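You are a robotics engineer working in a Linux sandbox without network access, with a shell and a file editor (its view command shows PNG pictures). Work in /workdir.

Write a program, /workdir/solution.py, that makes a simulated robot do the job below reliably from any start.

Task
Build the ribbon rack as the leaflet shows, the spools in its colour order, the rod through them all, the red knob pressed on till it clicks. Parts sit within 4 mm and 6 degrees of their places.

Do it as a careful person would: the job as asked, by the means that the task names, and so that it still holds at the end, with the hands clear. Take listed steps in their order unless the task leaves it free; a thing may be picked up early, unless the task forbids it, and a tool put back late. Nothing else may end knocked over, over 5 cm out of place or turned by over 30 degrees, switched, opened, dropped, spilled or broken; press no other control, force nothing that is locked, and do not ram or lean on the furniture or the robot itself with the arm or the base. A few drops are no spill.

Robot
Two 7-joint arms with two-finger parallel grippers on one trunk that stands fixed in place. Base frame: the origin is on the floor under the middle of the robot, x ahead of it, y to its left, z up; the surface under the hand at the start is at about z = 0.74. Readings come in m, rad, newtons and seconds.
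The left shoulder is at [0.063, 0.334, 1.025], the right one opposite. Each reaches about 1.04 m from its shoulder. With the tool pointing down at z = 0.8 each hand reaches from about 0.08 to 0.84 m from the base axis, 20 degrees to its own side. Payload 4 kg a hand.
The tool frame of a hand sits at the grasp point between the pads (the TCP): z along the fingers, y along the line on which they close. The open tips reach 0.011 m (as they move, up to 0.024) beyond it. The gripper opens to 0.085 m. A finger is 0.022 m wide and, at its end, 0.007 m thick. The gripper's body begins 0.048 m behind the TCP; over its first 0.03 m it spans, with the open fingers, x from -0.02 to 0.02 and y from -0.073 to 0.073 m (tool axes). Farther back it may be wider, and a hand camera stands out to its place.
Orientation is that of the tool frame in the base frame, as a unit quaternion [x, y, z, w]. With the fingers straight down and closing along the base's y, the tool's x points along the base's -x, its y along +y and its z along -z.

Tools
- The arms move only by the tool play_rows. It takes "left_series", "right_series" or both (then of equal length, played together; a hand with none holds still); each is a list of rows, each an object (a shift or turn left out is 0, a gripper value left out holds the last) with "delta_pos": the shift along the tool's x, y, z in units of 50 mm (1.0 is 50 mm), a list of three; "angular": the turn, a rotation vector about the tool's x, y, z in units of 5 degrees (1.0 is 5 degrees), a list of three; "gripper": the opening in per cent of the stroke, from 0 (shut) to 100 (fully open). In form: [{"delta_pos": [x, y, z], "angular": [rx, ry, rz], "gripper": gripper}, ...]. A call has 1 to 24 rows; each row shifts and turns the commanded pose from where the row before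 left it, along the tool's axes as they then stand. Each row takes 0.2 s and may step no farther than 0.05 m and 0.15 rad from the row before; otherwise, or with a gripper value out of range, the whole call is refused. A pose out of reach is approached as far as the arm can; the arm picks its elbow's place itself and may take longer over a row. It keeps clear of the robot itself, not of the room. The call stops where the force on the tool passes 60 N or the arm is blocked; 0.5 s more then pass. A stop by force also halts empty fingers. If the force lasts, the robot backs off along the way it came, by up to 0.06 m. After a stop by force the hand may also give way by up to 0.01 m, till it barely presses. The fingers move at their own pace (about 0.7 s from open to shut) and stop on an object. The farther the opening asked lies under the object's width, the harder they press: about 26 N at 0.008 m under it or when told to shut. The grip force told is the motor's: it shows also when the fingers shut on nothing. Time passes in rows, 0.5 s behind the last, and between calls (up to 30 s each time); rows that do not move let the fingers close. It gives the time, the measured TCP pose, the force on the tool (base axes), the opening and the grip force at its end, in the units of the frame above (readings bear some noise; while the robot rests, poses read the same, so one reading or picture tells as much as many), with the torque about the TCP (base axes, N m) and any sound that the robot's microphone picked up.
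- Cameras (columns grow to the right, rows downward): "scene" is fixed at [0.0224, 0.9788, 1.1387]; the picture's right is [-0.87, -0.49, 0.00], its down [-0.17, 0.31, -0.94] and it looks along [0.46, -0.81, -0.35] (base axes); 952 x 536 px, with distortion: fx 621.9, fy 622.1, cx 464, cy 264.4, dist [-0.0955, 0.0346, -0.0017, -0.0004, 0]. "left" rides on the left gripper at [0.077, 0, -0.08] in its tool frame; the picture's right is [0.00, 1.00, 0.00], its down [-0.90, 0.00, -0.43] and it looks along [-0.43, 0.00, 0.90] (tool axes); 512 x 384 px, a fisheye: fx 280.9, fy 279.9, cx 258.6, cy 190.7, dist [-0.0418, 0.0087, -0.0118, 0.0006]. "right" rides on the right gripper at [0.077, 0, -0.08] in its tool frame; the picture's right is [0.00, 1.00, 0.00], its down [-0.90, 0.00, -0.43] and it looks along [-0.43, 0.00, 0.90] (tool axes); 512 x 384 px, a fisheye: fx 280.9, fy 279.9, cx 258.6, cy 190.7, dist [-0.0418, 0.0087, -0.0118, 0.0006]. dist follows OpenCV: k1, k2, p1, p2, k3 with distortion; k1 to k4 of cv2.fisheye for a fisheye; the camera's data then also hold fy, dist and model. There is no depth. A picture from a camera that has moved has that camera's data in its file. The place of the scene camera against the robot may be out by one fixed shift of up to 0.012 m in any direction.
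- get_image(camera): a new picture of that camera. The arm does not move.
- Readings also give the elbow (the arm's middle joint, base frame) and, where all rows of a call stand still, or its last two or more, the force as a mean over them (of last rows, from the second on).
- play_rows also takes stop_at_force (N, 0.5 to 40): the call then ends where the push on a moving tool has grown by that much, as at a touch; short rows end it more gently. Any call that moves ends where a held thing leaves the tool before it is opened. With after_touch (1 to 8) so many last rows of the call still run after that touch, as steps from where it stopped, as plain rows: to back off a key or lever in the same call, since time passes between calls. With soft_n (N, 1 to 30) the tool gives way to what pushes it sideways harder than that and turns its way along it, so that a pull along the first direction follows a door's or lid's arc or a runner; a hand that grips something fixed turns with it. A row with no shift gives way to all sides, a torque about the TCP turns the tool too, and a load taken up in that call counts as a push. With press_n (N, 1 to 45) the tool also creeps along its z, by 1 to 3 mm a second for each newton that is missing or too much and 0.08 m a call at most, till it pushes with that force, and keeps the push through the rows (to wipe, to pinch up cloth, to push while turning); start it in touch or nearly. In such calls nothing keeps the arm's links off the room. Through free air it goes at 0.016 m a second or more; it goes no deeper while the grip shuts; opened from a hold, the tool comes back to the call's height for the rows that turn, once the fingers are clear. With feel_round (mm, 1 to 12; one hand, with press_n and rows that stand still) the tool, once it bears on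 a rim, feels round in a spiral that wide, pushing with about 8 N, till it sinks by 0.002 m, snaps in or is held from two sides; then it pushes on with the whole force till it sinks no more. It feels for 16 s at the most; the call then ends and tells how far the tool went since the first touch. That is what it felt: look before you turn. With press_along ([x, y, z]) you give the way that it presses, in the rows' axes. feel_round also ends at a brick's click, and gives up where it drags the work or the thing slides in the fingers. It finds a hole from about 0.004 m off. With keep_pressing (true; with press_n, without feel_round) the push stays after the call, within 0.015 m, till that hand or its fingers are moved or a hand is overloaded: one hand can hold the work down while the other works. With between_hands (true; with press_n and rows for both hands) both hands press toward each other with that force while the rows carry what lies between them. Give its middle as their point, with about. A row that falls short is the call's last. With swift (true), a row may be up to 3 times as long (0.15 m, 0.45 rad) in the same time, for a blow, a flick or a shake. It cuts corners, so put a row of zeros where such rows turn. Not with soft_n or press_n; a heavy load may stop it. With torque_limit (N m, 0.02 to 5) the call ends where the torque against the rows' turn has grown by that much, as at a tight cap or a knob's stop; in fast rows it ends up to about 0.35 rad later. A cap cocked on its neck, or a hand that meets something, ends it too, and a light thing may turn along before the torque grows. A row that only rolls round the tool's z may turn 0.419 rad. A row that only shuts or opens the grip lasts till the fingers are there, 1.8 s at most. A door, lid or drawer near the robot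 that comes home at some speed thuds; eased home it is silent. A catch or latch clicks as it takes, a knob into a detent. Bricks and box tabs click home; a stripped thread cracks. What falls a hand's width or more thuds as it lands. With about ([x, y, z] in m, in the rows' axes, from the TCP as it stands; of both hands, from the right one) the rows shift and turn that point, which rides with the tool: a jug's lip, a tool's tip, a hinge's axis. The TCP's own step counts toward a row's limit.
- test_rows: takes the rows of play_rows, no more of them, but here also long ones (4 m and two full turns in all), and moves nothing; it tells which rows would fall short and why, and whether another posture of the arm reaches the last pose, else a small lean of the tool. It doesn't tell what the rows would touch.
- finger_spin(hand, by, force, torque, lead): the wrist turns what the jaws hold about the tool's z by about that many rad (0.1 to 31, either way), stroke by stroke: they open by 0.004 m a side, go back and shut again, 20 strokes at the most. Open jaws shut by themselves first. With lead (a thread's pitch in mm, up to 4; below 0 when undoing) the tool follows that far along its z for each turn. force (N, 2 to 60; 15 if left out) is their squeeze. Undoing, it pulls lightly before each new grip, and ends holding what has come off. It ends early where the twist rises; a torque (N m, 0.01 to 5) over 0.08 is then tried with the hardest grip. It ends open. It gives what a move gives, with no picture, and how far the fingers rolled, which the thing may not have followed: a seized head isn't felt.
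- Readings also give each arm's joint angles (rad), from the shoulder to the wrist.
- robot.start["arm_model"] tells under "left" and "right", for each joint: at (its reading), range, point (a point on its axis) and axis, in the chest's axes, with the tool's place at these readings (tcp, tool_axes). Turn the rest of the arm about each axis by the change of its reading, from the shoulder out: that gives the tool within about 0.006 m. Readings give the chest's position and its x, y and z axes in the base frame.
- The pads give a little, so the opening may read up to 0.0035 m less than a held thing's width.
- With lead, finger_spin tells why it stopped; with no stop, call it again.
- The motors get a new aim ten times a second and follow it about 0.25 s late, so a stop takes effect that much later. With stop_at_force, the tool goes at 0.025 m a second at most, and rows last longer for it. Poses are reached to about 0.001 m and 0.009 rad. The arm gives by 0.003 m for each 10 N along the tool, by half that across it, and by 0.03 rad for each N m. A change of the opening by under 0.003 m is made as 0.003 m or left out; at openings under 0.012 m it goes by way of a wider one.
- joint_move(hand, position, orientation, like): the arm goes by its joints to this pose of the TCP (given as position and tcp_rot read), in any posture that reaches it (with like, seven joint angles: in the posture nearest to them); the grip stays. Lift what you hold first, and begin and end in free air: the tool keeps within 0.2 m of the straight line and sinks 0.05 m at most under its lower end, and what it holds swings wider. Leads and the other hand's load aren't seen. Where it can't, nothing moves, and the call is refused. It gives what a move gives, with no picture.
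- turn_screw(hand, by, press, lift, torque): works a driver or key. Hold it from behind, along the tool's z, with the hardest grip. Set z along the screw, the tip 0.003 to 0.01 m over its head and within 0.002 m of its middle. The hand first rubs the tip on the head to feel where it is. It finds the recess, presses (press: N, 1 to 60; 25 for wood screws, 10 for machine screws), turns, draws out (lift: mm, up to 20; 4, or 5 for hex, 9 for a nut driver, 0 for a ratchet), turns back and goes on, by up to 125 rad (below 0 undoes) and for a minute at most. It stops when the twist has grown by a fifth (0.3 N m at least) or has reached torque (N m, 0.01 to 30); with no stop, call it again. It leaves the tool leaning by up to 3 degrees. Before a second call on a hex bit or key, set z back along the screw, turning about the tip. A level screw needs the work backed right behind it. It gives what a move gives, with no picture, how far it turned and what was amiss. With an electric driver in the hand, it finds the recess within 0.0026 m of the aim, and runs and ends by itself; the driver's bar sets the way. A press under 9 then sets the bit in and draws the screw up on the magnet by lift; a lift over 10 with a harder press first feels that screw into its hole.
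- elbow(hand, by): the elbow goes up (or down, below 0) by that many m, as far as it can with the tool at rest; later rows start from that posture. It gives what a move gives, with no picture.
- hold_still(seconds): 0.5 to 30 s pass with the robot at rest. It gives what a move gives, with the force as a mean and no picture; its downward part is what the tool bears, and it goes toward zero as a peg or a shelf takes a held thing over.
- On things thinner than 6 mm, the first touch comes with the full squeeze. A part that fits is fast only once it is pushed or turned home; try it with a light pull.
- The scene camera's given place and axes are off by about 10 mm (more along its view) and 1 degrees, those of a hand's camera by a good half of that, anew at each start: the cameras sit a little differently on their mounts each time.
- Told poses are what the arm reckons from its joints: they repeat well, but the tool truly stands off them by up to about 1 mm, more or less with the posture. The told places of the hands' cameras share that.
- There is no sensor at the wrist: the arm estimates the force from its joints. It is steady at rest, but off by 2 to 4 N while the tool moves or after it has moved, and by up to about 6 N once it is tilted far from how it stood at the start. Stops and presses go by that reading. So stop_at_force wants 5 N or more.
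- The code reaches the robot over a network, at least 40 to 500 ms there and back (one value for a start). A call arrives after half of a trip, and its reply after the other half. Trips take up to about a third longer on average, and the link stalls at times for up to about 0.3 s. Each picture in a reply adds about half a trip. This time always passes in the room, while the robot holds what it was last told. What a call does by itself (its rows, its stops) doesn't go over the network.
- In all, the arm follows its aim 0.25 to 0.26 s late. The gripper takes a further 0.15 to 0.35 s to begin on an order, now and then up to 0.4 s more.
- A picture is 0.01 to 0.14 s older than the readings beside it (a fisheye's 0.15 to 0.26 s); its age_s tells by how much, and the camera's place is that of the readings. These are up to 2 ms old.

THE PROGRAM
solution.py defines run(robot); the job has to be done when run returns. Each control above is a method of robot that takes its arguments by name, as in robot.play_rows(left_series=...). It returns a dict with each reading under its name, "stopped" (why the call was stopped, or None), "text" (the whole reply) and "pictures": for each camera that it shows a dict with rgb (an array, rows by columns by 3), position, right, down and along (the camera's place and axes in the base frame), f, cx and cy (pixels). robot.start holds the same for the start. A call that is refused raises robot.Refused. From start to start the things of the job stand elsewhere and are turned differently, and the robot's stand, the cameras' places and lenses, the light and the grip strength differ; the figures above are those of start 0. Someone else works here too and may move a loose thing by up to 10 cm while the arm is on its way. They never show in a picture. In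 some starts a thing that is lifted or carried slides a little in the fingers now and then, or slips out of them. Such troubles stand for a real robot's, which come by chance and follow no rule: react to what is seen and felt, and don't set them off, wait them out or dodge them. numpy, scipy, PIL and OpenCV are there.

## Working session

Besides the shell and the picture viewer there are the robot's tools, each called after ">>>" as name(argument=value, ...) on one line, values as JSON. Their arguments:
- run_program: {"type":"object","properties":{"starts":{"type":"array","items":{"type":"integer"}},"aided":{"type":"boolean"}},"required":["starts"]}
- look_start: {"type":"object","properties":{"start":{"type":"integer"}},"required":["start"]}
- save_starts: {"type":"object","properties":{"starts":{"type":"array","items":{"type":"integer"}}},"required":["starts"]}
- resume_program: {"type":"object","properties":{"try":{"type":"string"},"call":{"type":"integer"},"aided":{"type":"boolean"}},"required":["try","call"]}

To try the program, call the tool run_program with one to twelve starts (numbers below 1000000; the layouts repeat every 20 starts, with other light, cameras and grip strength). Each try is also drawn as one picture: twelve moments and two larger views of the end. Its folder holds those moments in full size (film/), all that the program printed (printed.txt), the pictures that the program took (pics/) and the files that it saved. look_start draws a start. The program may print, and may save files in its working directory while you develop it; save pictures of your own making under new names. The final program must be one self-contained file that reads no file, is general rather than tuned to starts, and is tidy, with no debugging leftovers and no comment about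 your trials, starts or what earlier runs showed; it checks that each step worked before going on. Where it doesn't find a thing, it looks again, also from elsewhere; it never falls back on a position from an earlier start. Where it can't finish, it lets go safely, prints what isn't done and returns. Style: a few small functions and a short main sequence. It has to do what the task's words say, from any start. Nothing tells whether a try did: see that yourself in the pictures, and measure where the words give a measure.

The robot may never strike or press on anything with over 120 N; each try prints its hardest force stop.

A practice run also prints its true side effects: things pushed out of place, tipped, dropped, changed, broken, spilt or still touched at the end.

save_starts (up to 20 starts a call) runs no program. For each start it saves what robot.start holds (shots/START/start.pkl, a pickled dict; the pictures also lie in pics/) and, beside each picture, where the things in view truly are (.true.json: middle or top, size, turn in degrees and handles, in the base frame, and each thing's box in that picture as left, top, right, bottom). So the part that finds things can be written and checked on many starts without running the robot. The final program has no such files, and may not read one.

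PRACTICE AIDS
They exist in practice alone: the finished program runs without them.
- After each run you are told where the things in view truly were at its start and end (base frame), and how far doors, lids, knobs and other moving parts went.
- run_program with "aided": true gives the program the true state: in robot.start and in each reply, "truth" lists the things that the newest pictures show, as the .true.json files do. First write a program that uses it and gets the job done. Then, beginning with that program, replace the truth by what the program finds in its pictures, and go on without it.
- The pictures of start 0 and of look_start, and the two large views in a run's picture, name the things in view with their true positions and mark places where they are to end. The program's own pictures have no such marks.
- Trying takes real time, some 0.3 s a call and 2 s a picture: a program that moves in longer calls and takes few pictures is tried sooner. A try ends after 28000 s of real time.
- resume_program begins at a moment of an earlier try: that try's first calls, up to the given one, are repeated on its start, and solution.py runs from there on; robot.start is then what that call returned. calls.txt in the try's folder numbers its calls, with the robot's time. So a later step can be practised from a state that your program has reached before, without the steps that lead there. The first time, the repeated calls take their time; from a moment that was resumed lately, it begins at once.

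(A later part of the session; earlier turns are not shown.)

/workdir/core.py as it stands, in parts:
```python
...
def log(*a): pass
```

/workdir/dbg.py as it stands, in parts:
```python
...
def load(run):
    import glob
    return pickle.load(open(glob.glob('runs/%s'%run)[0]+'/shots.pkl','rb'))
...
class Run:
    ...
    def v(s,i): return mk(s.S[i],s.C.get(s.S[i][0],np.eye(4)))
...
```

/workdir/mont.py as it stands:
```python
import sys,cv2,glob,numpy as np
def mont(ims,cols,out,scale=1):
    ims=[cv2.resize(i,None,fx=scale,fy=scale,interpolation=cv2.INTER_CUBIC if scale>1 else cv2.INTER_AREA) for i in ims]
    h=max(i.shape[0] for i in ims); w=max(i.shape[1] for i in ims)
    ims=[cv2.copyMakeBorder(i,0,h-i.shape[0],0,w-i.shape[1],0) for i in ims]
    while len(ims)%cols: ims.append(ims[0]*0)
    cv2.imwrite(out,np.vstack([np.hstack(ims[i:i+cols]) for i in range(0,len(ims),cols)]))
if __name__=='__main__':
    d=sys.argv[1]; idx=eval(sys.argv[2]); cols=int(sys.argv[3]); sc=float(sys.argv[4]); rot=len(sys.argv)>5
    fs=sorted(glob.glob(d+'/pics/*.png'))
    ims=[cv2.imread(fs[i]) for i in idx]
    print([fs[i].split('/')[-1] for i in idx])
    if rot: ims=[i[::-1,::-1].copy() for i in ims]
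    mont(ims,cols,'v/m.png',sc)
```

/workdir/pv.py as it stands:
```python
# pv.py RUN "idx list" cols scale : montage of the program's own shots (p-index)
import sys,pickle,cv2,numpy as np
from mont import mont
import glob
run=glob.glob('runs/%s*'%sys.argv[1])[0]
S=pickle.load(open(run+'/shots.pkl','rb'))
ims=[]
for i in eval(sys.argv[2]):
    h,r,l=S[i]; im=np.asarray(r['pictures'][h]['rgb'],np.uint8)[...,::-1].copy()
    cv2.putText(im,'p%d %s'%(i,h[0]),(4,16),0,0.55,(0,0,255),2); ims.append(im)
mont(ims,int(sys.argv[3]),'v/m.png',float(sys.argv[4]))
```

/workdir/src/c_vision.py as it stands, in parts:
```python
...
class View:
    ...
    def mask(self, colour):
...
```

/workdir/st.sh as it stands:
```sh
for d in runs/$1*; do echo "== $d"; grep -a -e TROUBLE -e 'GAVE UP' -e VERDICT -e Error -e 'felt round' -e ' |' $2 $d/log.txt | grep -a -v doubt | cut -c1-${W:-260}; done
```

```bash
cd /workdir && W=190 sh st.sh 021; head -8 runs/021_start53/log.txt | cut -c1-200;  head -8 runs/021_start56/log.txt | cut -c1-200; head -14 runs/021_start56/trace.txt | cut -c1-260
```

```text
== runs/021_start47
#443 p101 VERDICT   713.20 ['snap415'] rac:0.8 gui:1.1 rac:0.8 gui:0.3 pin:1.6 ora:1.0 yel:1.6 gre:1.8 blu:1.2 pur:1.7 spo:0.8 red:0.9 |
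== runs/021_start48
#247 p61 TROUBLE fit_part purple spool it has shifted in the fingers |purple spoo [433, -1, 853] y168.0 t90
#276 p68 TROUBLE fit_part purple spool it has shifted in the fingers |purple spoo [431, -4, 851] y-173.0 t89
#495 p117 VERDICT   818.80 ['snap469'] rac:0.7 gui:1.1 rac:1.0 gui:1.4 pin:0.8 ora:0.8 yel:0.7 gre:0.7 blu:0.6 pur:2.0 spo:0.8 red:1.4 |
== runs/021_start49
#65 p20 felt round right end [2.28 -3.2 1.63 0.02 0.43 0.05]
#459 p102 VERDICT   722.80 ['snap430'] rac:0.5 gui:1.1 rac:1.1 gui:0.3 pin:1.1 ora:1.0 yel:1.7 gre:0.8 blu:1.6 pur:1.3 spo:0.8 red:1.2 |
== runs/021_start50
#459 p102 VERDICT   717.80 ['snap431'] rac:0.9 gui:1.0 rac:0.9 gui:0.5 pin:1.1 ora:1.3 yel:1.3 gre:1.4 blu:1.2 pur:1.4 spo:0.6 red:1.8 |
== runs/021_start51
#297 p68 felt round far bar [4.49 -0.08 6.17 -0.2 -0.09 0.4]
#297 p68 TROUBLE fit_part far bar it did not go in |guide bar [493, 74, 778] y-88.0 t3
#488 p106 VERDICT   851.00 ['snap461'] rac:1.1 gui:1.6 rac:1.3 gui:1.7 pin:1.8 ora:0.7 yel:1.4 gre:0.7 blu:2.1 pur:0.7 spo:2.0 red:1.7 |
== runs/021_start52
#457 p100 VERDICT   718.70 ['snap429'] rac:0.6 gui:0.9 rac:0.6 gui:0.6 pin:1.8 ora:1.4 yel:1.0 gre:1.5 blu:1.1 pur:1.5 spo:0.7 red:0.6 |
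== runs/021_start53
#16 p6 TROUBLE calibrate  the base is nowhere to be seen |
#17 p7 TROUBLE calibrate  the base is nowhere to be seen |
#18 p8 TROUBLE calibrate  the base is nowhere to be seen |
#19 p9 TROUBLE calibrate  the base is nowhere to be seen |
#20 p10 TROUBLE calibrate  the base is nowhere to be seen |
#21 p11 TROUBLE calibrate  the base is nowhere to be seen |
#23 p13 VERDICT   30.30 [] rac:285.4 gui:315.1 rac:187.1 gui:316.2 pin:347.6 ora:289.0 yel:370.5 gre:201.4 blu:351.8 pur:230.6 spo:345.7 red:147.6 |
== runs/021_start54
#15 p5 TROUBLE calibrate  the pictures of the base do not agree |rack base [513, 60, 754] y-93.0 t0
#466 p109 VERDICT   788.00 ['snap440'] rac:0.1 gui:1.4 rac:0.1 gui:0.6 pin:1.4 ora:1.8 yel:2.0 gre:1.7 blu:1.5 pur:1.7 spo:0.7 red:1.2 |rack base [514, 61, 754] y-93.0 t0
== runs/021_start55
#464 p106 VERDICT   748.30 ['snap436'] rac:1.5 gui:0.8 rac:1.4 gui:1.5 pin:1.6 ora:0.9 yel:0.8 gre:0.7 blu:1.9 pur:1.4 spo:0.8 red:1.4 |
== runs/021_start56
#7 p0 TROUBLE calibrate  the right hand did not get where it should |
#11 p1 TROUBLE calibrate  the right hand did not get where it should |
#15 p2 TROUBLE calibrate  the right hand did not get where it should |
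#19 p3 TROUBLE calibrate  the right hand did not get where it should |
#23 p4 TROUBLE calibrate  the right hand did not get where it should |
#27 p5 TROUBLE calibrate  the right hand did not get where it should |
#30 p7 VERDICT   38.20 [] rac:302.5 gui:319.0 rac:217.0 gui:305.5 pin:372.6 ora:241.7 yel:325.1 gre:248.0 blu:362.4 pur:182.0 spo:309.5 red:244.5 |
== runs/021_start57
#252 p59 TROUBLE fit_part purple spool it slipped out of the fingers |purple spoo [561, -102, 757] y111.0 t170
#490 p109 VERDICT   861.00 ['snap462'] rac:0.1 gui:1.1 rac:1.0 gui:0.9 pin:1.6 ora:1.5 yel:1.7 gre:1.3 blu:2.2 pur:1.2 spo:1.2 red:0.9 |
== runs/021_start58
#445 p102 VERDICT   734.30 ['snap419'] rac:0.6 gui:0.6 rac:0.6 gui:0.6 pin:1.6 ora:1.4 yel:1.0 gre:1.5 blu:1.8 pur:1.5 spo:1.4 red:1.3 |
#3 p0    cand wood 0.99 0.99 [528 25585 0 0] <535.0 74.2 733.1 h170.64>{ribbon ra [541, 64, 754] y-99.0 t0}
#14 p5 calib right [7.51 1.7 -13.59 0.04 -0.43 0.05] [119 230 217 197 217 131] [0 0 0 0 0 0] <541.9 64.3 754.0 h-9.33>{ribbon ra [541, 64, 754] y-99.0 t0}
#16 p6 TROUBLE calibrate  the base is nowhere to be seen |
#17 p7 TROUBLE calibrate  the base is nowhere to be seen |
#18 p8 TROUBLE calibrate  the base is nowhere to be seen |
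#19 p9 TROUBLE calibrate  the base is nowhere to be seen |
#20 p10 TROUBLE calibrate  the base is nowhere to be seen |
#21 p11 TROUBLE calibrate  the base is nowhere to be seen |
#3 p0    cand wood 1.00 1.00 [454 25964 0 0] <484.5 14.4 738.3 h3.18>{ribbon ra [488, 11, 754] y-87.0 t0}
#7 p0 TROUBLE calibrate  the right hand did not get where it should |
#8 p1    cand wood 1.00 1.00 [798 25401 0 0] <485.1 11.3 742.0 h3.06>{ribbon ra [488, 11, 754] y-87.0 t0}
#11 p1 TROUBLE calibrate  the right hand did not get where it should |
#12 p2    cand wood 1.00 1.00 [844 25405 0 0] <485.4 11.8 742.6 h3.12>{ribbon ra [488, 11, 754] y-87.0 t0}
#15 p2 TROUBLE calibrate  the right hand did not get where it should |
#16 p3    cand wood 1.00 1.00 [881 25449 0 0] <485.9 11.7 743.1 h3.31>{ribbon ra [488, 11, 754] y-87.0 t0}
#19 p3 TROUBLE calibrate  the right hand did not get where it should |
1 t5.3 r [489.8 -209.9 1058.7] [1.0, -0.003, -0.001, -0.001] F[0.2, -0.1, 0.6] w0.0851  
2 t10.6 l [490.4 370.1 1060.9] [1.0, -0.001, 0.0, 0.002] F[1.9, 0.1, -0.8] w0.0851  
3 picture p0 right
4 t13.0 l [489.2 309.6 989.8] [1.0, -0.003, 0.0, 0.0] F[2.5, 0.1, 0.1] w0.0851  
5 t15.3 r [489 -41.8 978.6] [1.0, -0.001, 0.003, -0.003] F[0.7, 0.3, 0.6] w0.0851  ['right hand out of reach, approached as far as the arm can: row 5 (row 5: joint 1 at its end (1 is at the shoulder); short by 0.011 m and 0.0 rad)']
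6 t16.2 r [489.7 -40.6 978.7] [1.0, -0.002, 0.003, -0.003] F[1.5, -0.5, 0.5] w0.0851  ['right hand out of reach, approached as far as the arm can: row 1 (row 1: joint 1 at its end (1 is at the shoulder); short by 0.032 m and 0.0 rad)']
7 t17.1 r [489.7 -40.7 978.8] [1.0, -0.001, 0.003, -0.003] F[1.4, -0.5, 0.6] w0.0851  ['right hand out of reach, approached as far as the arm can: row 1 (row 1: joint 1 at its end (1 is at the shoulder); short by 0.031 m and 0.0 rad)']
8 picture p1 right
9 t18.9 r [490.4 -39.4 978.7] [1.0, -0.006, 0.002, -0.007] F[-0.2, -0.5, 1.2] w0.0851  ['right hand out of reach, approached as far as the arm can: row 1 (row 1: joint 1 at its end (1 is at the shoulder); short by 0.032 m and 0.0 rad)']
10 t19.8 r [491.3 -38.4 977.8] [1.0, -0.005, 0.006, -0.008] F[-0.5, -1.2, -0.1] w0.0851  ['right hand out of reach, approached as far as the arm can: row 1 (row 1: joint 1 at its end (1 is at the shoulder); short by 0.031 m and 0.0 rad)']
11 t20.7 r [490.9 -37.5 976.7] [1.0, -0.005, 0.006, -0.008] F[1.0, -0.7, 0.6] w0.0851  ['right hand out of reach, approached as far as the arm can: row 1 (row 1: joint 1 at its end (1 is at the shoulder); short by 0.031 m and 0.0 rad)']
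12 picture p2 right
13 t22.6 r [491.9 -37.6 976.5] [1.0, -0.009, 0.005, -0.01] F[0.1, 0.4, 1.1] w0.0851  ['right hand out of reach, approached as far as the arm can: row 1 (row 1: joint 1 at its end (1 is at the shoulder); short by 0.032 m and 0.0 rad)']
14 t23.5 r [492.4 -36.4 976.9] [1.0, -0.009, 0.005, -0.011] F[0.6, -0.8, 0.6] w0.0851  ['right hand out of reach, approached as far as the arm can: row 1 (row 1: joint 1 at its end (1 is at the shoulder); short by 0.031 m and 0.017 rad)']
```

```bash
cd /workdir && python pv.py 021_start53 "[0,6]" 2 1.5 && cat > t35.py <<'E'
import pickle,glob,numpy as np
np.set_printoptions(precision=2,suppress=True,linewidth=170)
import re
for d in sorted(glob.glob('runs/021*')):
    S=pickle.load(open(d+'/shots.pkl','rb')); l=S[0][2]; m=S[-1][2]
    print(d[-2:],np.array(l['right_joint angles']),np.array(l['right_elbow']),np.array(l['left_joint angles']),np.array(l['left_elbow']))
    print('  ',np.array(m['right_joint angles']),np.array(m['right_elbow']),np.array(m['left_joint angles']),np.array(m['left_elbow']))
s=pickle.load(open(sorted(glob.glob('shots/*/start.pkl'))[0],'rb'))
print(s['arm_model'])
E
python t35.py; cat ik.py
```

```text
47 [ 0.07  0.35 -0.29  1.4   0.09  1.4  -0.36] [ 0.2  -0.33  1.42] [-0.02  0.29  0.11  1.47 -0.04  1.38  0.13] [0.18 0.34 1.43]
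   [-0.1   0.4  -0.43  1.59  0.17  1.18 -0.36] [ 0.22 -0.35  1.41] [ 0.18  0.35  0.35  1.64 -0.13  1.18  0.2 ] [0.2  0.31 1.42]
48 [ 0.15  0.34 -0.17  1.41  0.06  1.4  -0.32] [ 0.2  -0.32  1.42] [-0.02  0.29  0.11  1.47 -0.04  1.38  0.12] [0.18 0.34 1.43]
   [ 0.33  0.36  0.15  1.6  -0.06  1.19 -0.17] [ 0.2  -0.29  1.42] [ 0.22  0.36  0.43  1.63 -0.16  1.19  0.25] [0.21 0.3  1.42]
49 [-0.14  0.4  -0.62  1.39  0.23  1.42 -0.47] [ 0.22 -0.36  1.41] [-0.08  0.3   0.02  1.46 -0.01  1.38  0.1 ] [0.18 0.34 1.43]
   [ 0.07  0.36 -0.11  1.6   0.03  1.18 -0.18] [ 0.21 -0.33  1.42] [ 0.34  0.36  0.5   1.64 -0.17  1.19  0.2 ] [0.2  0.29 1.42]
50 [ 0.07  0.35 -0.28  1.4   0.1   1.41 -0.36] [ 0.2  -0.32  1.42] [-0.1   0.29 -0.    1.46 -0.    1.38  0.09] [0.18 0.35 1.43]
   [ 0.3   0.39 -0.02  1.55  0.01  1.21 -0.32] [ 0.22 -0.29  1.41] [ 0.13  0.37  0.44  1.62 -0.16  1.19  0.35] [0.21 0.32 1.42]
51 [-0.08  0.38 -0.53  1.39  0.19  1.42 -0.44] [ 0.21 -0.35  1.42] [-0.06  0.29  0.05  1.46 -0.02  1.38  0.11] [0.18 0.34 1.43]
   [ 0.16  0.37 -0.12  1.59  0.04  1.18 -0.29] [ 0.21 -0.31  1.42] [ 0.15  0.35  0.38  1.63 -0.14  1.19  0.25] [0.21 0.31 1.42]
52 [ 0.28  0.33  0.01  1.41  0.    1.4  -0.27] [ 0.19 -0.3   1.42] [ 0.03  0.29  0.18  1.47 -0.06  1.38  0.15] [0.18 0.33 1.43]
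   [ 0.41  0.4   0.08  1.54 -0.03  1.21 -0.33] [ 0.21 -0.27  1.41] [ 0.18  0.39  0.59  1.61 -0.23  1.21  0.45] [0.22 0.31 1.41]
53 [ 0.15  0.34 -0.16  1.41  0.05  1.4  -0.31] [ 0.2  -0.31  1.42] [ 0.01  0.29  0.15  1.46 -0.05  1.39  0.14] [0.18 0.33 1.43]
   [ 0.01  0.38 -0.26  1.59  0.1   1.19 -0.29] [ 0.21 -0.33  1.42] [ 0.03  0.34  0.14  1.63 -0.05  1.17  0.12] [0.2  0.33 1.42]
54 [-0.03  0.37 -0.45  1.4   0.16  1.41 -0.41] [ 0.21 -0.34  1.42] [-0.14  0.3  -0.07  1.46  0.02  1.39  0.07] [0.18 0.35 1.43]
   [-0.19  0.43 -0.57  1.58  0.24  1.21 -0.43] [ 0.23 -0.37  1.41] [ 0.05  0.34  0.17  1.63 -0.06  1.18  0.12] [0.2  0.33 1.42]
55 [ 0.09  0.35 -0.26  1.4   0.09  1.41 -0.35] [ 0.2  -0.32  1.42] [-0.17  0.3  -0.1   1.46  0.03  1.38  0.07] [0.18 0.36 1.43]
   [ 0.28  0.39 -0.04  1.56  0.02  1.19 -0.32] [ 0.21 -0.29  1.42] [ 0.03  0.36  0.3   1.61 -0.11  1.19  0.3 ] [0.21 0.33 1.42]
56 [ 2.81 -0.41  2.31  1.44  0.3   1.43 -0.51] [ 0.22 -0.37  1.41] [ 0.    0.29  0.14  1.46 -0.04  1.39  0.14] [0.18 0.34 1.43]
   [ 2.4  -0.96  1.42  1.66  0.95  1.64 -0.99] [ 0.32 -0.55  1.27] [ 0.11  0.34  0.09  1.63 -0.04  1.17 -0.  ] [0.2  0.32 1.42]
57 [ 0.44  0.33  0.26  1.42 -0.09  1.4  -0.18] [ 0.19 -0.28  1.42] [ 0.07  0.3   0.24  1.46 -0.07  1.39  0.17] [0.18 0.33 1.43]
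   [ 0.2   0.35  0.03  1.61 -0.01  1.18 -0.17] [ 0.2  -0.31  1.42] [-0.04  0.34  0.02  1.63 -0.    1.17  0.05] [0.2  0.34 1.42]
58 [-0.14  0.4  -0.62  1.39  0.23  1.42 -0.47] [ 0.22 -0.36  1.41] [ 0.04  0.3   0.2   1.46 -0.06  1.4   0.15] [0.18 0.33 1.43]
   [-0.14  0.38 -0.38  1.61  0.14  1.18 -0.26] [ 0.21 -0.36  1.42] [ 0.39  0.36  0.54  1.64 -0.19  1.19  0.19] [0.2  0.28 1.42]
{'left': {'at': [0.5983, 0.61034, 1.25035, 1.5982, -0.58992, 1.36485, -2.41885], 'range': [[-3.05433, 3.05433], [-2.19911, 2.19911], [-3.05433, 3.05433], [0.03491, 2.53073], [-3.05433, 3.05433], [-2.04204, 2.04204], [-3.05433, 3.05433]], 'point': [[0.06, 0.33, -0.1284], [0.063, 0.3344, 0.0], [0.1662, 0.2718, 0.1724], [0.2688, 0.1994, 0.3413], [0.4249, 0.3299, 0.2956], [0.5029, 0.3984, 0.2741], [0.5033, 0.3983, 0.1066]], 'axis': [[0.0, 0.0, -1.0], [0.5632, 0.8263, 0.0], [0.4736, -0.3228, 0.8195], [-0.4653, 0.6983, 0.5439], [0.7346, 0.6475, -0.2029], [-0.6614, 0.7501, -0.0009], [0.0019, 0.0005, -1.0]], 'slides': [False, False, False, False, False, False, False], 'tcp': [0.5035, 0.3984, -0.0354], 'tool_axes': [[-1.0, 0.0001, -0.0019], [0.0001, 1.0, 0.0005], [0.0019, 0.0005, -1.0]]}, 'right': {'at': [0.15376, 0.37437, -0.55659, 1.32662, 0.19583, 1.49348, 2.44695], 'range': [[-3.05433, 3.05433], [-2.19911, 2.19911], [-3.05433, 3.05433], [0.03491, 2.53073], [-3.05433, 3.05433], [-2.04204, 2.04204], [-3.05433, 3.05433]], 'point': [[0.06, -0.33, -0.1284], [0.0608, -0.3353, 0.0], [0.1378, -0.3298, 0.1958], [0.2099, -0.3132, 0.3929], [0.3658, -0.1754, 0.3782], [0.4469, -0.1078, 0.3701], [0.447, -0.1076, 0.2027]], 'axis': [[0.0, 0.0, 1.0], [-0.1532, 0.9882, 0.0], [-0.3613, -0.056, -0.9308], [-0.616, 0.7637, 0.1932], [-0.7666, -0.6376, 0.0762], [-0.6395, 0.7688, -0.0009], [-0.0014, 0.0, 1.0]], 'slides': [False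, False, False, False, False, False, False], 'tcp': [0.4472, -0.1076, 0.0606], 'tool_axes': [[-1.0, 0.0009, -0.0014], [0.0009, 1.0, 0.0], [0.0014, 0.0, -1.0]]}}
from dbg import *
import json,glob
def truth(k):
    T={}
    for f in glob.glob('shots/%d/pics/*.true.json'%k):
        d=json.load(open(f))
        for t in (d if isinstance(d,list) else d['things']): T[(t['name'],tuple(t['centre']))]=t
    return list(T.values())
def dist(tool,sign): return np.linalg.norm(carry(tool,(0,0,-309.5))-np.array([61,334*sign,1025]))
if __name__=='__main__':
  for k in range(20):
    T={t['name']:t for t in truth(k)}
    b=T['ribbon rack base']; B=shift(*np.array(b['centre'])*1000)@turn(z=wrap(b['yaw']+90,180))
    out=[k,B[:2,3],round(heading(B))]
    if 'red end knob' in T:
        n=T['red end knob']; K=shift(*np.array(n['centre'])*1000)@turn(z=wrap(n['yaw'],90))
        out+=['knob',K[:2,3],round(heading(K)),[round(dist(K@pinch((0,-3,0),90,26,7,l),-1)) for l in (0,10,20)]]
    out+=['place',[round(dist(B@shift(0,-114,30)@pinch((0,-3,0),90,26,7,l),-1)) for l in (10,20)]]
    if 'spool rod' in T:
        r=T['spool rod']; R=shift(*np.array(r['centre'])*1000)@turn(z=wrap(T['guide bar']['yaw'],90))
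        out+=['rod',R[:2,3],round(heading(R)),[round(dist(R@pinch((0,113,0),270,26,10,l),1)) for l in (0,10,20)]]
    out+=['entry',[round(min(dist(B@shift(0,y,30)@pinch((0,113,0),270,26,10,l),1) for y in (0,100,180,250))) for l in (0,10,20)]]
    print(*out)
```

View /workdir/v/m.png

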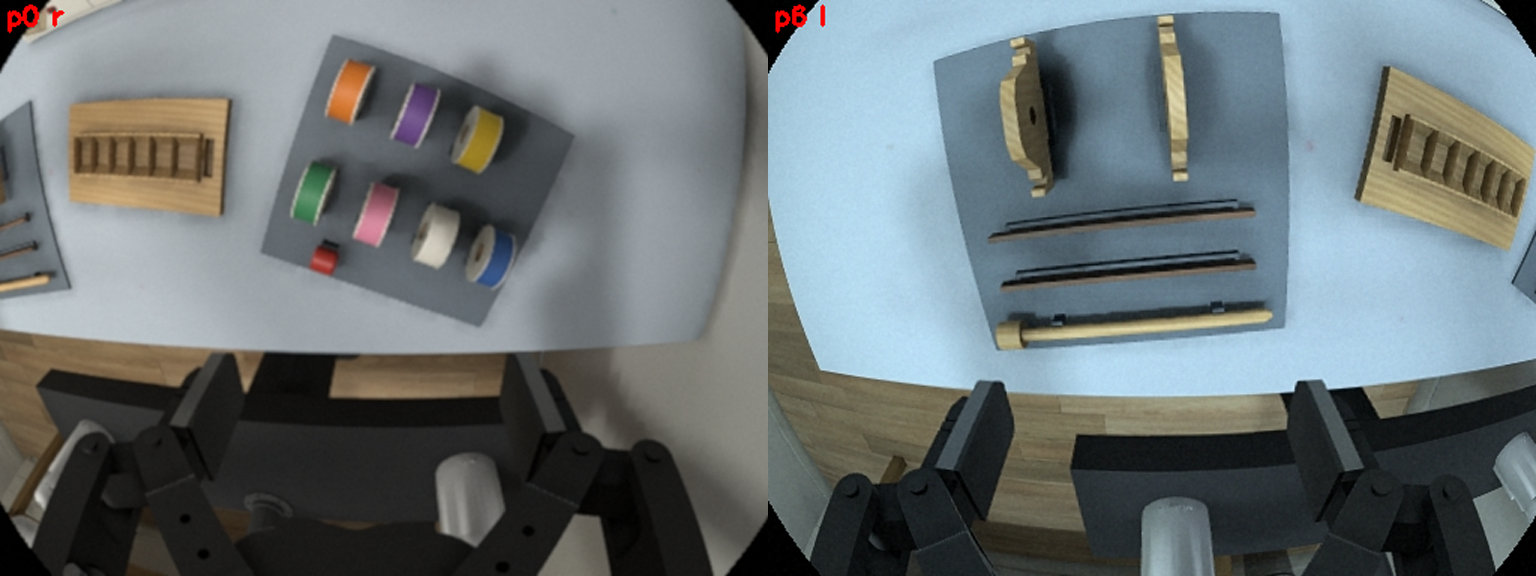

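>>> save_starts(starts=[1000,1001,1002,1003,1004,1005,1006,1007,1008,1009,1010,1011,1012,1013,1014,1015,1016,1017,1018,1019])

```text
shots/1000: start.pkl, pics/000_scene.true.json, pics/000_right.true.json, pics/000_left.true.json
shots/1001: start.pkl, pics/000_scene.true.json, pics/000_right.true.json, pics/000_left.true.json
shots/1002: start.pkl, pics/000_scene.true.json, pics/000_right.true.json, pics/000_left.true.json
shots/1003: start.pkl, pics/000_scene.true.json, pics/000_right.true.json, pics/000_left.true.json
shots/1004: start.pkl, pics/000_scene.true.json, pics/000_right.true.json, pics/000_left.true.json
shots/1005: start.pkl, pics/000_scene.true.json, pics/000_right.true.json, pics/000_left.true.json
shots/1006: start.pkl, pics/000_scene.true.json, pics/000_right.true.json, pics/000_left.true.json
shots/1007: start.pkl, pics/000_scene.true.json, pics/000_right.true.json, pics/000_left.true.json
shots/1008: start.pkl, pics/000_scene.true.json, pics/000_right.true.json, pics/000_left.true.json
shots/1009: start.pkl, pics/000_scene.true.json, pics/000_right.true.json, pics/000_left.true.json
shots/1010: start.pkl, pics/000_scene.true.json, pics/000_right.true.json, pics/000_left.true.json
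shots/1011: start.pkl, pics/000_scene.true.json, pics/000_right.true.json, pics/000_left.true.json
shots/1012: start.pkl, pics/000_scene.true.json, pics/000_right.true.json, pics/000_left.true.json
shots/1013: start.pkl, pics/000_scene.true.json, pics/000_right.true.json, pics/000_left.true.json
shots/1014: start.pkl, pics/000_scene.true.json, pics/000_right.true.json, pics/000_left.true.json
shots/1015: start.pkl, pics/000_scene.true.json, pics/000_right.true.json, pics/000_left.true.json
shots/1016: start.pkl, pics/000_scene.true.json, pics/000_right.true.json, pics/000_left.true.json
shots/1017: start.pkl, pics/000_scene.true.json, pics/000_right.true.json, pics/000_left.true.json
shots/1018: start.pkl, pics/000_scene.true.json, pics/000_right.true.json, pics/000_left.true.json
shots/1019: start.pkl, pics/000_scene.true.json, pics/000_right.true.json, pics/000_left.true.json
```

```bash
cd /workdir && ls shots | tr '\n' ' '; cat col.py; ls shots/1000 shots/1000/pics; head -c 700 shots/1000/pics/*left*.true.json
```

```text
0 1 10 1000 1001 1002 1003 1004 1005 1006 1007 1008 1009 1010 1011 1012 1013 1014 1015 1016 1017 1018 1019 11 12 13 14 15 16 17 18 19 2 3 4 5 6 7 8 9 import pickle,json,numpy as np,cv2
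from geo import *; from lib0 import rz
from collections import defaultdict
D=defaultdict(list)
def pics():
    for i in range(20):
        s=pickle.load(open(f'shots/{i}/start.pkl','rb'))
        for c in ('left','right'): yield s['pictures'][c],json.load(open(f'shots/{i}/pics/000_{c}.true.json'))['things']
    for s in (1,2,7,10):
        for h,r,l in pickle.load(open(f'runs/004_start{s}/shots.pkl','rb'))[:14]: yield r['pictures'][h],r['truth']
HUE=dict(pink=345,orange=22,yellow=46,green=135,blue=215,purple=278,red=2,base=32,end=32,bar=18,rod=32,white=38)
for p,T in pics():
    rgb=p['rgb'].astype(np.float32)+1
    c=cv2.blur(rgb,(5,5))[::4,::4].reshape(-1,3);c=c[(c.min(1)>70)&(c.min(1)>0.75*c.max(1))&(c.max(1)<250)]
    g=np.median(c/c.mean(1,keepdims=True),0); lvl=np.percentile(c.mean(1),80)
    D['cast'].append(np.r_[g[0],g[2],lvl])
    hsv=cv2.cvtColor(cv2.GaussianBlur(rgb/g/255,(0,0),0.8),cv2.COLOR_RGB2HSV)
    for t in T:
        k=[k for k in HUE if k in t['name'].split()]
        if not k: continue
        k=k[0];u,v=proj(p,np.array(t['centre'])+[0,0,0.02 if 'spool' in t['name'] and k!='rod' else 0.005])[0].astype(int)
        if not(60<u<450 and 10<v<225): continue
        w=hsv[v-7:v+8,u-7:u+8].reshape(-1,3).copy();dh=(w[:,0]-HUE[k]+180)%360-180;w[:,0]=HUE[k]+dh
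        w=w[(abs(dh)<30)&(w[:,1]>(0.25 if k!='white' else 0.08))]
        if len(w)>15: D[k].append(np.median(w[np.argsort(-w[:,1]*w[:,2])[:len(w)//2]],0))
np.set_printoptions(precision=2,suppress=True)
for k,v in D.items(): print(k,len(v),*np.percentile(v,[0,5,50,95,100],axis=0).T)
shots/1000:
pics
start.pkl

shots/1000/pics:
000_left.json
000_left.png
000_left.true.json
000_right.json
000_right.png
000_right.true.json
000_scene.json
000_scene.png
000_scene.true.json
{"time_s": 0.0, "things": [{"name": "ribbon rack base", "centre": [0.428, 0.185, 0.754], "size": [0.224, 0.124, 0.029], "yaw": -97.0, "tilt": 0, "foot_top_z": [0.74, 0.769], "box": [102, 52, 271, 163]}, {"name": "rack end", "centre": [0.475, 0.55, 0.784], "size": [0.01, 0.116, 0.076], "yaw": -86.0, "tilt": 0, "foot_top_z": [0.746, 0.822], "box": [415, 111, 454, 191]}, {"name": "guide bar", "centre": [0.386, 0.494, 0.757], "size": [0.212, 0.005, 0.022], "yaw": -86.0, "tilt": 0, "foot_top_z": [0.746, 0.768], "box": [332, 72, 463, 106]}, {"name": "rack end", "centre": [0.482, 0.45, 0.784], "size": [0.01, 0.116, 0.076], "yaw": -86.0, "tilt": 0, "foot_top_z": [0.746, 0.822], "box": [362, 109, 394
```

>>> save_starts(starts=[1020,1021,1022,1023,1024,1025,1026,1027,1028,1029,1030,1031,1032,1033,1034,1035,1036,1037,1038,1039])

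```text
shots/1020: start.pkl, pics/000_scene.true.json, pics/000_right.true.json, pics/000_left.true.json
shots/1021: start.pkl, pics/000_scene.true.json, pics/000_right.true.json, pics/000_left.true.json
shots/1022: start.pkl, pics/000_scene.true.json, pics/000_right.true.json, pics/000_left.true.json
shots/1023: start.pkl, pics/000_scene.true.json, pics/000_right.true.json, pics/000_left.true.json
shots/1024: start.pkl, pics/000_scene.true.json, pics/000_right.true.json, pics/000_left.true.json
shots/1025: start.pkl, pics/000_scene.true.json, pics/000_right.true.json, pics/000_left.true.json
shots/1026: start.pkl, pics/000_scene.true.json, pics/000_right.true.json, pics/000_left.true.json
shots/1027: start.pkl, pics/000_scene.true.json, pics/000_right.true.json, pics/000_left.true.json
shots/1028: start.pkl, pics/000_scene.true.json, pics/000_right.true.json, pics/000_left.true.json
shots/1029: start.pkl, pics/000_scene.true.json, pics/000_right.true.json, pics/000_left.true.json
shots/1030: start.pkl, pics/000_scene.true.json, pics/000_right.true.json, pics/000_left.true.json
shots/1031: start.pkl, pics/000_scene.true.json, pics/000_right.true.json, pics/000_left.true.json
shots/1032: start.pkl, pics/000_scene.true.json, pics/000_right.true.json, pics/000_left.true.json
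shots/1033: start.pkl, pics/000_scene.true.json, pics/000_right.true.json, pics/000_left.true.json
shots/1034: start.pkl, pics/000_scene.true.json, pics/000_right.true.json, pics/000_left.true.json
shots/1035: start.pkl, pics/000_scene.true.json, pics/000_right.true.json, pics/000_left.true.json
shots/1036: start.pkl, pics/000_scene.true.json, pics/000_right.true.json, pics/000_left.true.json
shots/1037: start.pkl, pics/000_scene.true.json, pics/000_right.true.json, pics/000_left.true.json
shots/1038: start.pkl, pics/000_scene.true.json, pics/000_right.true.json, pics/000_left.true.json
shots/1039: start.pkl, pics/000_scene.true.json, pics/000_right.true.json, pics/000_left.true.json
```

>>> save_starts(starts=[1040,1041,1042,1043,1044,1045,1046,1047,1048,1049,1050,1051,1052,1053,1054,1055,1056,1057,1058,1059])

```text
shots/1040: start.pkl, pics/000_scene.true.json, pics/000_right.true.json, pics/000_left.true.json
shots/1041: start.pkl, pics/000_scene.true.json, pics/000_right.true.json, pics/000_left.true.json
shots/1042: start.pkl, pics/000_scene.true.json, pics/000_right.true.json, pics/000_left.true.json
shots/1043: start.pkl, pics/000_scene.true.json, pics/000_right.true.json, pics/000_left.true.json
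shots/1044: start.pkl, pics/000_scene.true.json, pics/000_right.true.json, pics/000_left.true.json
shots/1045: start.pkl, pics/000_scene.true.json, pics/000_right.true.json, pics/000_left.true.json
shots/1046: start.pkl, pics/000_scene.true.json, pics/000_right.true.json, pics/000_left.true.json
shots/1047: start.pkl, pics/000_scene.true.json, pics/000_right.true.json, pics/000_left.true.json
shots/1048: start.pkl, pics/000_scene.true.json, pics/000_right.true.json, pics/000_left.true.json
shots/1049: start.pkl, pics/000_scene.true.json, pics/000_right.true.json, pics/000_left.true.json
shots/1050: start.pkl, pics/000_scene.true.json, pics/000_right.true.json, pics/000_left.true.json
shots/1051: start.pkl, pics/000_scene.true.json, pics/000_right.true.json, pics/000_left.true.json
shots/1052: start.pkl, pics/000_scene.true.json, pics/000_right.true.json, pics/000_left.true.json
shots/1053: start.pkl, pics/000_scene.true.json, pics/000_right.true.json, pics/000_left.true.json
shots/1054: start.pkl, pics/000_scene.true.json, pics/000_right.true.json, pics/000_left.true.json
shots/1055: start.pkl, pics/000_scene.true.json, pics/000_right.true.json, pics/000_left.true.json
shots/1056: start.pkl, pics/000_scene.true.json, pics/000_right.true.json, pics/000_left.true.json
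shots/1057: start.pkl, pics/000_scene.true.json, pics/000_right.true.json, pics/000_left.true.json
shots/1058: start.pkl, pics/000_scene.true.json, pics/000_right.true.json, pics/000_left.true.json
shots/1059: start.pkl, pics/000_scene.true.json, pics/000_right.true.json, pics/000_left.true.json
```

>>> save_starts(starts=[1060,1061,1062,1063,1064,1065,1066,1067,1068,1069,1070,1071,1072,1073,1074,1075,1076,1077,1078,1079])

```text
shots/1060: start.pkl, pics/000_scene.true.json, pics/000_right.true.json, pics/000_left.true.json
shots/1061: start.pkl, pics/000_scene.true.json, pics/000_right.true.json, pics/000_left.true.json
shots/1062: start.pkl, pics/000_scene.true.json, pics/000_right.true.json, pics/000_left.true.json
shots/1063: start.pkl, pics/000_scene.true.json, pics/000_right.true.json, pics/000_left.true.json
shots/1064: start.pkl, pics/000_scene.true.json, pics/000_right.true.json, pics/000_left.true.json
shots/1065: start.pkl, pics/000_scene.true.json, pics/000_right.true.json, pics/000_left.true.json
shots/1066: start.pkl, pics/000_scene.true.json, pics/000_right.true.json, pics/000_left.true.json
shots/1067: start.pkl, pics/000_scene.true.json, pics/000_right.true.json, pics/000_left.true.json
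shots/1068: start.pkl, pics/000_scene.true.json, pics/000_right.true.json, pics/000_left.true.json
shots/1069: start.pkl, pics/000_scene.true.json, pics/000_right.true.json, pics/000_left.true.json
shots/1070: start.pkl, pics/000_scene.true.json, pics/000_right.true.json, pics/000_left.true.json
shots/1071: start.pkl, pics/000_scene.true.json, pics/000_right.true.json, pics/000_left.true.json
shots/1072: start.pkl, pics/000_scene.true.json, pics/000_right.true.json, pics/000_left.true.json
shots/1073: start.pkl, pics/000_scene.true.json, pics/000_right.true.json, pics/000_left.true.json
shots/1074: start.pkl, pics/000_scene.true.json, pics/000_right.true.json, pics/000_left.true.json
shots/1075: start.pkl, pics/000_scene.true.json, pics/000_right.true.json, pics/000_left.true.json
shots/1076: start.pkl, pics/000_scene.true.json, pics/000_right.true.json, pics/000_left.true.json
shots/1077: start.pkl, pics/000_scene.true.json, pics/000_right.true.json, pics/000_left.true.json
shots/1078: start.pkl, pics/000_scene.true.json, pics/000_right.true.json, pics/000_left.true.json
shots/1079: start.pkl, pics/000_scene.true.json, pics/000_right.true.json, pics/000_left.true.json
```

```bash
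cd /workdir && cat > t36.py <<'E'
from dbg import *
import glob
out=[];Q=[]
for d in sorted(glob.glob('shots/*')):
    s=pickle.load(open(d+'/start.pkl','rb'))
    for h in ('left','right'):
        q=np.array(s[h+'_joint angles']); Q.append(np.r_[q,s[h+'_position']]*(1 if h=='left' else np.array([-1,1,-1,1,-1,1,-1,1,-1,1])))
        if q[1]<0.1 or abs(q[0])>1.3 or q[5]<0.3: print(d,h,q,s[h+'_position'])
        rgb=np.asarray(s['pictures'][h]['rgb'],np.float32)+1
        flat=cv2.blur(rgb,(5,5))[::4,::4].reshape(-1,3)
        g=flat[(flat.min(1)>np.maximum(50,0.6*flat.max(1)))&(flat.max(1)<254)]
        g=g[g.min(1)>np.percentile(g.min(1),70)]
        c=np.median(g/g.mean(1,keepdims=True),0); out.append(np.r_[c,1-c.min()/c.max(),np.median(g.max(1)),(flat.max(1)>=250).mean()])
print(np.percentile(out,[0,2,10,50,90,98,100],axis=0)); print(np.percentile(Q,[0,5,50,95,100],axis=0))
E
OMP_NUM_THREADS=1 python t36.py
```

```text
shots/1020 left [ 2.36 -0.79  1.4   1.56  0.78  1.71  2.24] [0.4641, 0.2826, 1.0639]
[[  0.92   0.99   0.92   0.01 129.64   0.  ]
 [  0.94   0.99   0.93   0.01 142.94   0.  ]
 [  0.96   1.     0.95   0.02 154.18   0.  ]
 [  1.     1.01   0.99   0.05 179.7    0.  ]
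 [  1.04   1.02   1.03   0.09 211.59   0.01]
 [  1.05   1.03   1.05   0.13 231.36   0.06]
 [  1.08   1.03   1.07   0.15 238.08   0.21]]
[[-0.74 -0.79 -1.47  0.94 -0.7   1.21 -2.65  0.37  0.04  0.98]
 [-0.56  0.29 -1.18  1.28 -0.65  1.28 -2.54  0.42  0.08  0.99]
 [ 0.15  0.53 -0.34  1.45  0.13  1.42  2.33  0.49  0.2   1.04]
 [ 0.72  0.68  1.43  1.59  0.49  1.55  2.65  0.53  0.33  1.09]
 [ 2.36  0.82  1.57  1.64  0.78  1.71  2.73  0.57  0.42  1.09]]
```

```bash
cd /workdir && cat > t37.py <<'E'
from dbg import *
R=Run('021_start53'); h,r,l=R.S[6]
rgb=np.asarray(r['pictures'][h]['rgb'],np.float32)+1; v=R.v(6)
print(rgb[150,60],rgb[200,400],rgb[100,250],rgb[150,60]/v.rgb[150,60],v.hsv[150,60],v.hsv[200,400],v.hsv[100,250],'wood',v.hsv[125,420],v.hsv[60,420])
cv2.imwrite('v/m.png',np.hstack([v.rgb[...,::-1].clip(0,255),np.dstack([v.table,v.mask('wood'),v.mask('walnut')])*255]))
E
OMP_NUM_THREADS=1 python t37.py; head -5 runs/021_start56/calls.txt | cut -c1-300
```

```text
[184. 220. 242.] [169. 202. 224.] [106. 131. 148.] [0.95 1.04 1.01] [217.21   0.18 237.65] [218.     0.19 221.5 ] [214.47   0.23 146.15] wood [ 35.14   0.34 183.89] [ 32.97   0.33 172.32]
1 5.3 s play_rows
2 10.6 s play_rows
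3 11.2 s get_image
4 13.0 s play_rows
5 15.3 s play_rows[ WARN:0@1.031] global loadsave.cpp:1063 imwrite_ Unsupported depth image for selected encoder is fallbacked to CV_8U.
```

View /workdir/v/m.png

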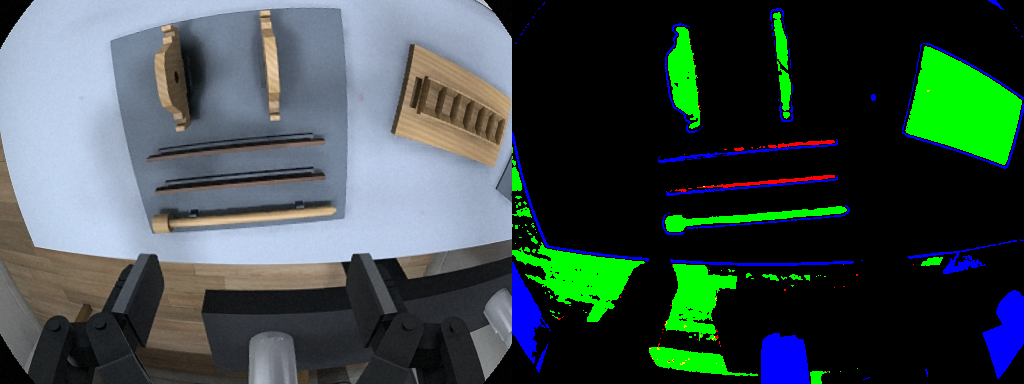

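>>> save_starts(starts=[53,56])

```text
shots/53: start.pkl, pics/000_scene.true.json, pics/000_right.true.json, pics/000_left.true.json
shots/56: start.pkl, pics/000_scene.true.json, pics/000_right.true.json, pics/000_left.true.json
```

```bash
cd /workdir && cat > t38.py <<'E'
from dbg import *
import glob
def cast(rgb,limits):
    flat=cv2.blur(rgb,(5,5))[::4,::4].reshape(-1,3); flat=flat[(flat.min(1)>50)&(flat.max(1)<250)]
    tints=flat/flat.mean(1,keepdims=True); c=np.ones(3)
    for l in limits:
        t=tints/c; g=tints[t.min(1)>l*t.max(1)]
        if len(g)>100: c=np.median(g,0)
    return c
s=pickle.load(open('shots/56/start.pkl','rb')); print(s['right_joint angles'],s['right_position'])
for d in sorted(glob.glob('runs/02[01]*')):
    S=pickle.load(open(d+'/shots.pkl','rb')); o=[]
    for h in ('right','left'):
        P=[np.asarray(r['pictures'][h]['rgb'],np.float32)+1 for k,r,l in S if k==h]
        a=np.array([cast(p,(0.8,)) for p in P]); b=np.array([cast(p,(0.65,0.8)) for p in P])
        f=lambda c:np.percentile(c[:,0]/c[:,2],[0,50,100])
        o+=[f(a),f(b)]
    print(d[-2:],*o)
E
OMP_NUM_THREADS=1 python t38.py
```

```text
[2.098, -0.625, 1.447, 1.66, 0.62, 1.569, 2.461] [0.432, -0.3302, 1.064]
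39 [1.05 1.06 1.12] [1.05 1.06 1.26] [0.98 1.   1.02] [0.98 1.   1.02]
40 [1.04 1.06 1.07] [1.05 1.06 1.08] [1.08 1.09 1.1 ] [1.08 1.09 1.1 ]
41 [0.95 0.96 1.01] [0.95 0.96 1.01] [0.96 0.97 0.98] [0.96 0.97 0.98]
42 [1.05 1.06 1.07] [1.06 1.07 1.08] [1.05 1.06 1.07] [1.05 1.06 1.09]
43 [0.95 0.96 0.97] [0.95 0.96 0.97] [0.92 0.95 0.96] [0.92 0.95 0.96]
44 [1.1  1.11 1.12] [1.1  1.11 1.13] [1.02 1.04 1.05] [1.02 1.04 1.05]
45 [0.88 0.89 0.9 ] [0.88 0.89 0.9 ] [1.01 1.02 1.04] [1.01 1.02 1.04]
46 [0.9  0.91 0.94] [0.9  0.91 0.94] [0.96 0.98 1.16] [0.96 0.98 1.16]
47 [1.   1.01 1.02] [1.   1.01 1.02] [1.01 1.04 1.05] [1.01 1.04 1.05]
48 [1.02 1.03 1.05] [1.02 1.03 1.05] [1.   1.03 1.05] [1.   1.03 1.05]
49 [0.88 0.9  0.91] [0.88 0.9  0.91] [0.93 0.95 0.97] [0.93 0.95 0.97]
50 [1.13 1.15 1.15] [1.14 1.15 1.16] [0.92 0.96 0.97] [0.92 0.96 0.97]
51 [0.97 0.99 1.  ] [0.97 0.99 1.  ] [0.94 0.95 0.97] [0.94 0.95 0.97]
52 [0.97 0.98 0.99] [0.97 0.98 0.99] [1.   1.02 1.03] [1.   1.02 1.03]
53 [0.93 0.93 0.94] [0.93 0.93 0.94] [0.93 0.93 0.93] [0.75 0.75 0.76]
54 [1.09 1.1  1.1 ] [1.09 1.1  1.22] [0.98 1.01 1.05] [0.98 1.01 1.12]
55 [0.97 0.99 1.  ] [0.97 0.99 1.  ] [0.96 0.98 1.  ] [0.96 0.98 1.  ]
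56 [0.98 0.98 0.98] [0.98 0.98 0.98] [0.92 0.92 0.92] [0.92 0.92 0.92]
57 [0.97 0.97 1.04] [0.97 0.97 1.05] [1.02 1.05 1.07] [1.02 1.05 1.07]
58 [0.96 0.97 0.98] [0.96 0.97 0.98] [0.99 1.02 1.03] [0.99 1.02 1.03]
```

```bash
cd /workdir && cat > lg.sh <<'E'
grep -a -v -e cand -e stored runs/$1/log.txt | awk -v a=$2 -v b=$3 '{n=substr($1,2)+0} n>=a&&n<=b' | grep -a -v "${4:-check\|hang}" | cut -c1-${W:-190}; echo
E
sh lg.sh 021_start48 232 310; sh lg.sh 021_start49 44 66; W=230 sh lg.sh 021_start51 278 322; grep -a -c doubt runs/021*/log.txt | tr '\n' ' '
```

```text
#232 p57 base 0.99 170 [0.02 0.1 0.06] <438.0 72.0 754.0 h-3.44>{ribbon ra [438, 70, 754] y-94.0 t0}
#233 p58 base 1.00 172 [0.03 -0.02 -0.06] <438.1 72.0 754.0 h-3.51>{ribbon ra [438, 70, 754] y-94.0 t0}
#233 p58 grasp purple spool -10.28 right True 16 [-0 0 0] -90.42 [0 0 1.86]
#235 p59 pick purple spool 0.97 89 [1.39 -0.5 0 -0.34] <467.2 -188.7 775.0 h-0.76>{purple ri [466, -190, 775] y179.0 t90}
#237 p60 pick purple spool 0.96 122 [0.21 -0.61 0 0.02] <467.4 -189.3 775.0 h-0.74>{purple ri [466, -190, 775] y179.0 t90}
#243 p60 gripped right 57.60 [0.61 0 0.26 -0.08 -0.25 0.24]
#247 p61 measure purple spool [-0.13 0.51 -0.12 -0 0.65 -0.1] [0.72 0.37 -0.04] [66 98 30 0] [151 98 32 0] [-0.51 0.11 -0.48 -0.65 0 -0.1]
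#247 p61 TROUBLE fit_part purple spool it has shifted in the fingers |purple spoo [433, -1, 853] y168.0 t90
#251 p62 base 0.99 169 [-1.13 -1.31 -0.24] <436.9 70.7 754.0 h-3.75>{ribbon ra [438, 70, 754] y-94.0 t0}
#264 p65 identify purple spool 0.86 <300.7 71.0 770.4 h-0.21>{purple ri [300, 69, 769] y180.0 t90} [0 1 0.01]
#264 p65 grasp purple spool -11.88 right True 16 [0.39 -0 0] -90.21 [0 0 1.86]
#267 p66 pick purple spool 0.96 110 [0.2 -0.33 0 0.41] <300.9 70.7 770.4 h0.19>{purple ri [300, 69, 769] y180.0 t90}
#269 p67 pick purple spool 0.81 144 [0.17 0.31 -0 -0.53] <301.0 71.0 770.4 h-0.34>{purple ri [300, 69, 769] y180.0 t90}
#272 p67 gripped right 57.60 [-0.07 0.35 0.35 -0.24 -0.14 -0.34]
#276 p68 measure purple spool [-1.42 0.51 1.92 -0 0.19 -0] [1.57 1.36 0.13] [63 98 35 0] [142 98 40 0] [-0.51 1.43 1.07 -0.19 0 -0]
#276 p68 TROUBLE fit_part purple spool it has shifted in the fingers |purple spoo [431, -4, 851] y-173.0 t89
#280 p69 base 1.00 171 [0.37 -0.12 0.14] <437.2 70.6 754.0 h-3.61>{ribbon ra [438, 70, 754] y-94.0 t0}
#293 p72 identify purple spool 0.87 <301.2 69.7 770.2 h-0.18>{purple ri [301, 68, 769] y180.0 t90} [0 1 -0]
#293 p72 grasp purple spool -12.10 right True 16 [-0.15 0 0] -90.18 [0 0 1.86]
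#296 p73 pick purple spool 0.96 110 [0.2 -0.62 -0 -0.11] <301.4 69.0 770.2 h-0.29>{purple ri [301, 68, 769] y180.0 t90}
#298 p74 pick purple spool 0.93 143 [-0.03 0.14 0 0.07] <301.3 69.2 770.2 h-0.22>{purple ri [301, 68, 769] y180.0 t90}
#301 p74 gripped right 57.10 [0.01 -0.15 -0.8 -0.08 -0.09 0.26]
#305 p75 measure purple spool [-0.48 0.33 1.29 -0.01 0.32 -0.07] [1.38 1.51 0.03] [78 98 34 0] [148 98 43 0] [-0.33 0.48 1.58 -0.32 0.01 -0.07]
#308 p75 down purple spool [0.63 -0.68 0.11 0.17 -0.5 0.12]

#44 p17 gripped left 10.10 [-0.14 0.03 0.15 -0 -0 0.05]
#50 p19 measure right end [1.08 1.8 -1.84 -0.67 -0.51 -0.46] [-0.23 0.03 0.11] [141 152 230 97] [162 180 230 97] [-0.79 2.17 -1.78 0.67 -0.51 -0.46]
#54 p20 base 1.00 211 [-0.22 0.35 -0.18] <435.6 37.8 754.0 h-6.24>{ribbon ra [436, 39, 754] y-96.0 t0}
#64 p20 down right end [0.67 0.28 13.73 0.16 -0.13 0.05]
#65 p20 felt round right end [2.28 -3.2 1.63 0.02 0.43 0.05]

#278 p65 pick far bar 0.85 407 [0.25 -0.04 0 -0.11] <389.1 364.8 757.0 h-0.60>{guide bar [389, 365, 757] y-91.0 t0}
#283 p65 gripped left 5.20 [0.2 0.54 -0.91 -0.16 0 -0.2]
#291 p68 measure far bar [0.76 -0.66 -0.37 0.14 0.54 0.12] [-0.3 0.19 -0.05] [108 63 189 5 128 143 23 20 20 48 26 18] [137 91 209 6 131 144 44 53 20 66 48 27] [0.75 -0.96 -0.6 -0.54 -0.14 0.12]
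#296 p68 down far bar [0.36 -0.9 6.63 -0.44 0.16 -0]
#297 p68 felt round far bar [4.49 -0.08 6.17 -0.2 -0.09 0.4]
#297 p68 TROUBLE fit_part far bar it did not go in |guide bar [493, 74, 778] y-88.0 t3
#301 p69 base 0.98 173 [2.13 2.45 0.05] <441.7 75.2 753.9 h2.45>{ribbon ra [443, 75, 754] y-88.0 t0}
#309 p72 measure far bar [0.54 0.24 -1.03 0.07 -1.99 -0.07] [1.45 -1.4 -0.12] [108 63 199 6 127 141 22 19 21 40 22 20] [136 92 215 6 131 144 48 55 21 62 48 24] [0.52 -0.74 -2.2 1.45 -0.21 0.05]
#318 p72 down far bar [0.26 -0.58 2.56 -0 -0.31 0.04]

runs/021_start47/log.txt:1 runs/021_start48/log.txt:3 runs/021_start49/log.txt:2 runs/021_start50/log.txt:2 runs/021_start51/log.txt:2 runs/021_start52/log.txt:0 runs/021_start53/log.txt:0 runs/021_start54/log.txt:3 runs/021_start55/log.txt:6 runs/021_start56/log.txt:0 runs/021_start57/log.txt:1 runs/021_start58/log.txt:2 
```

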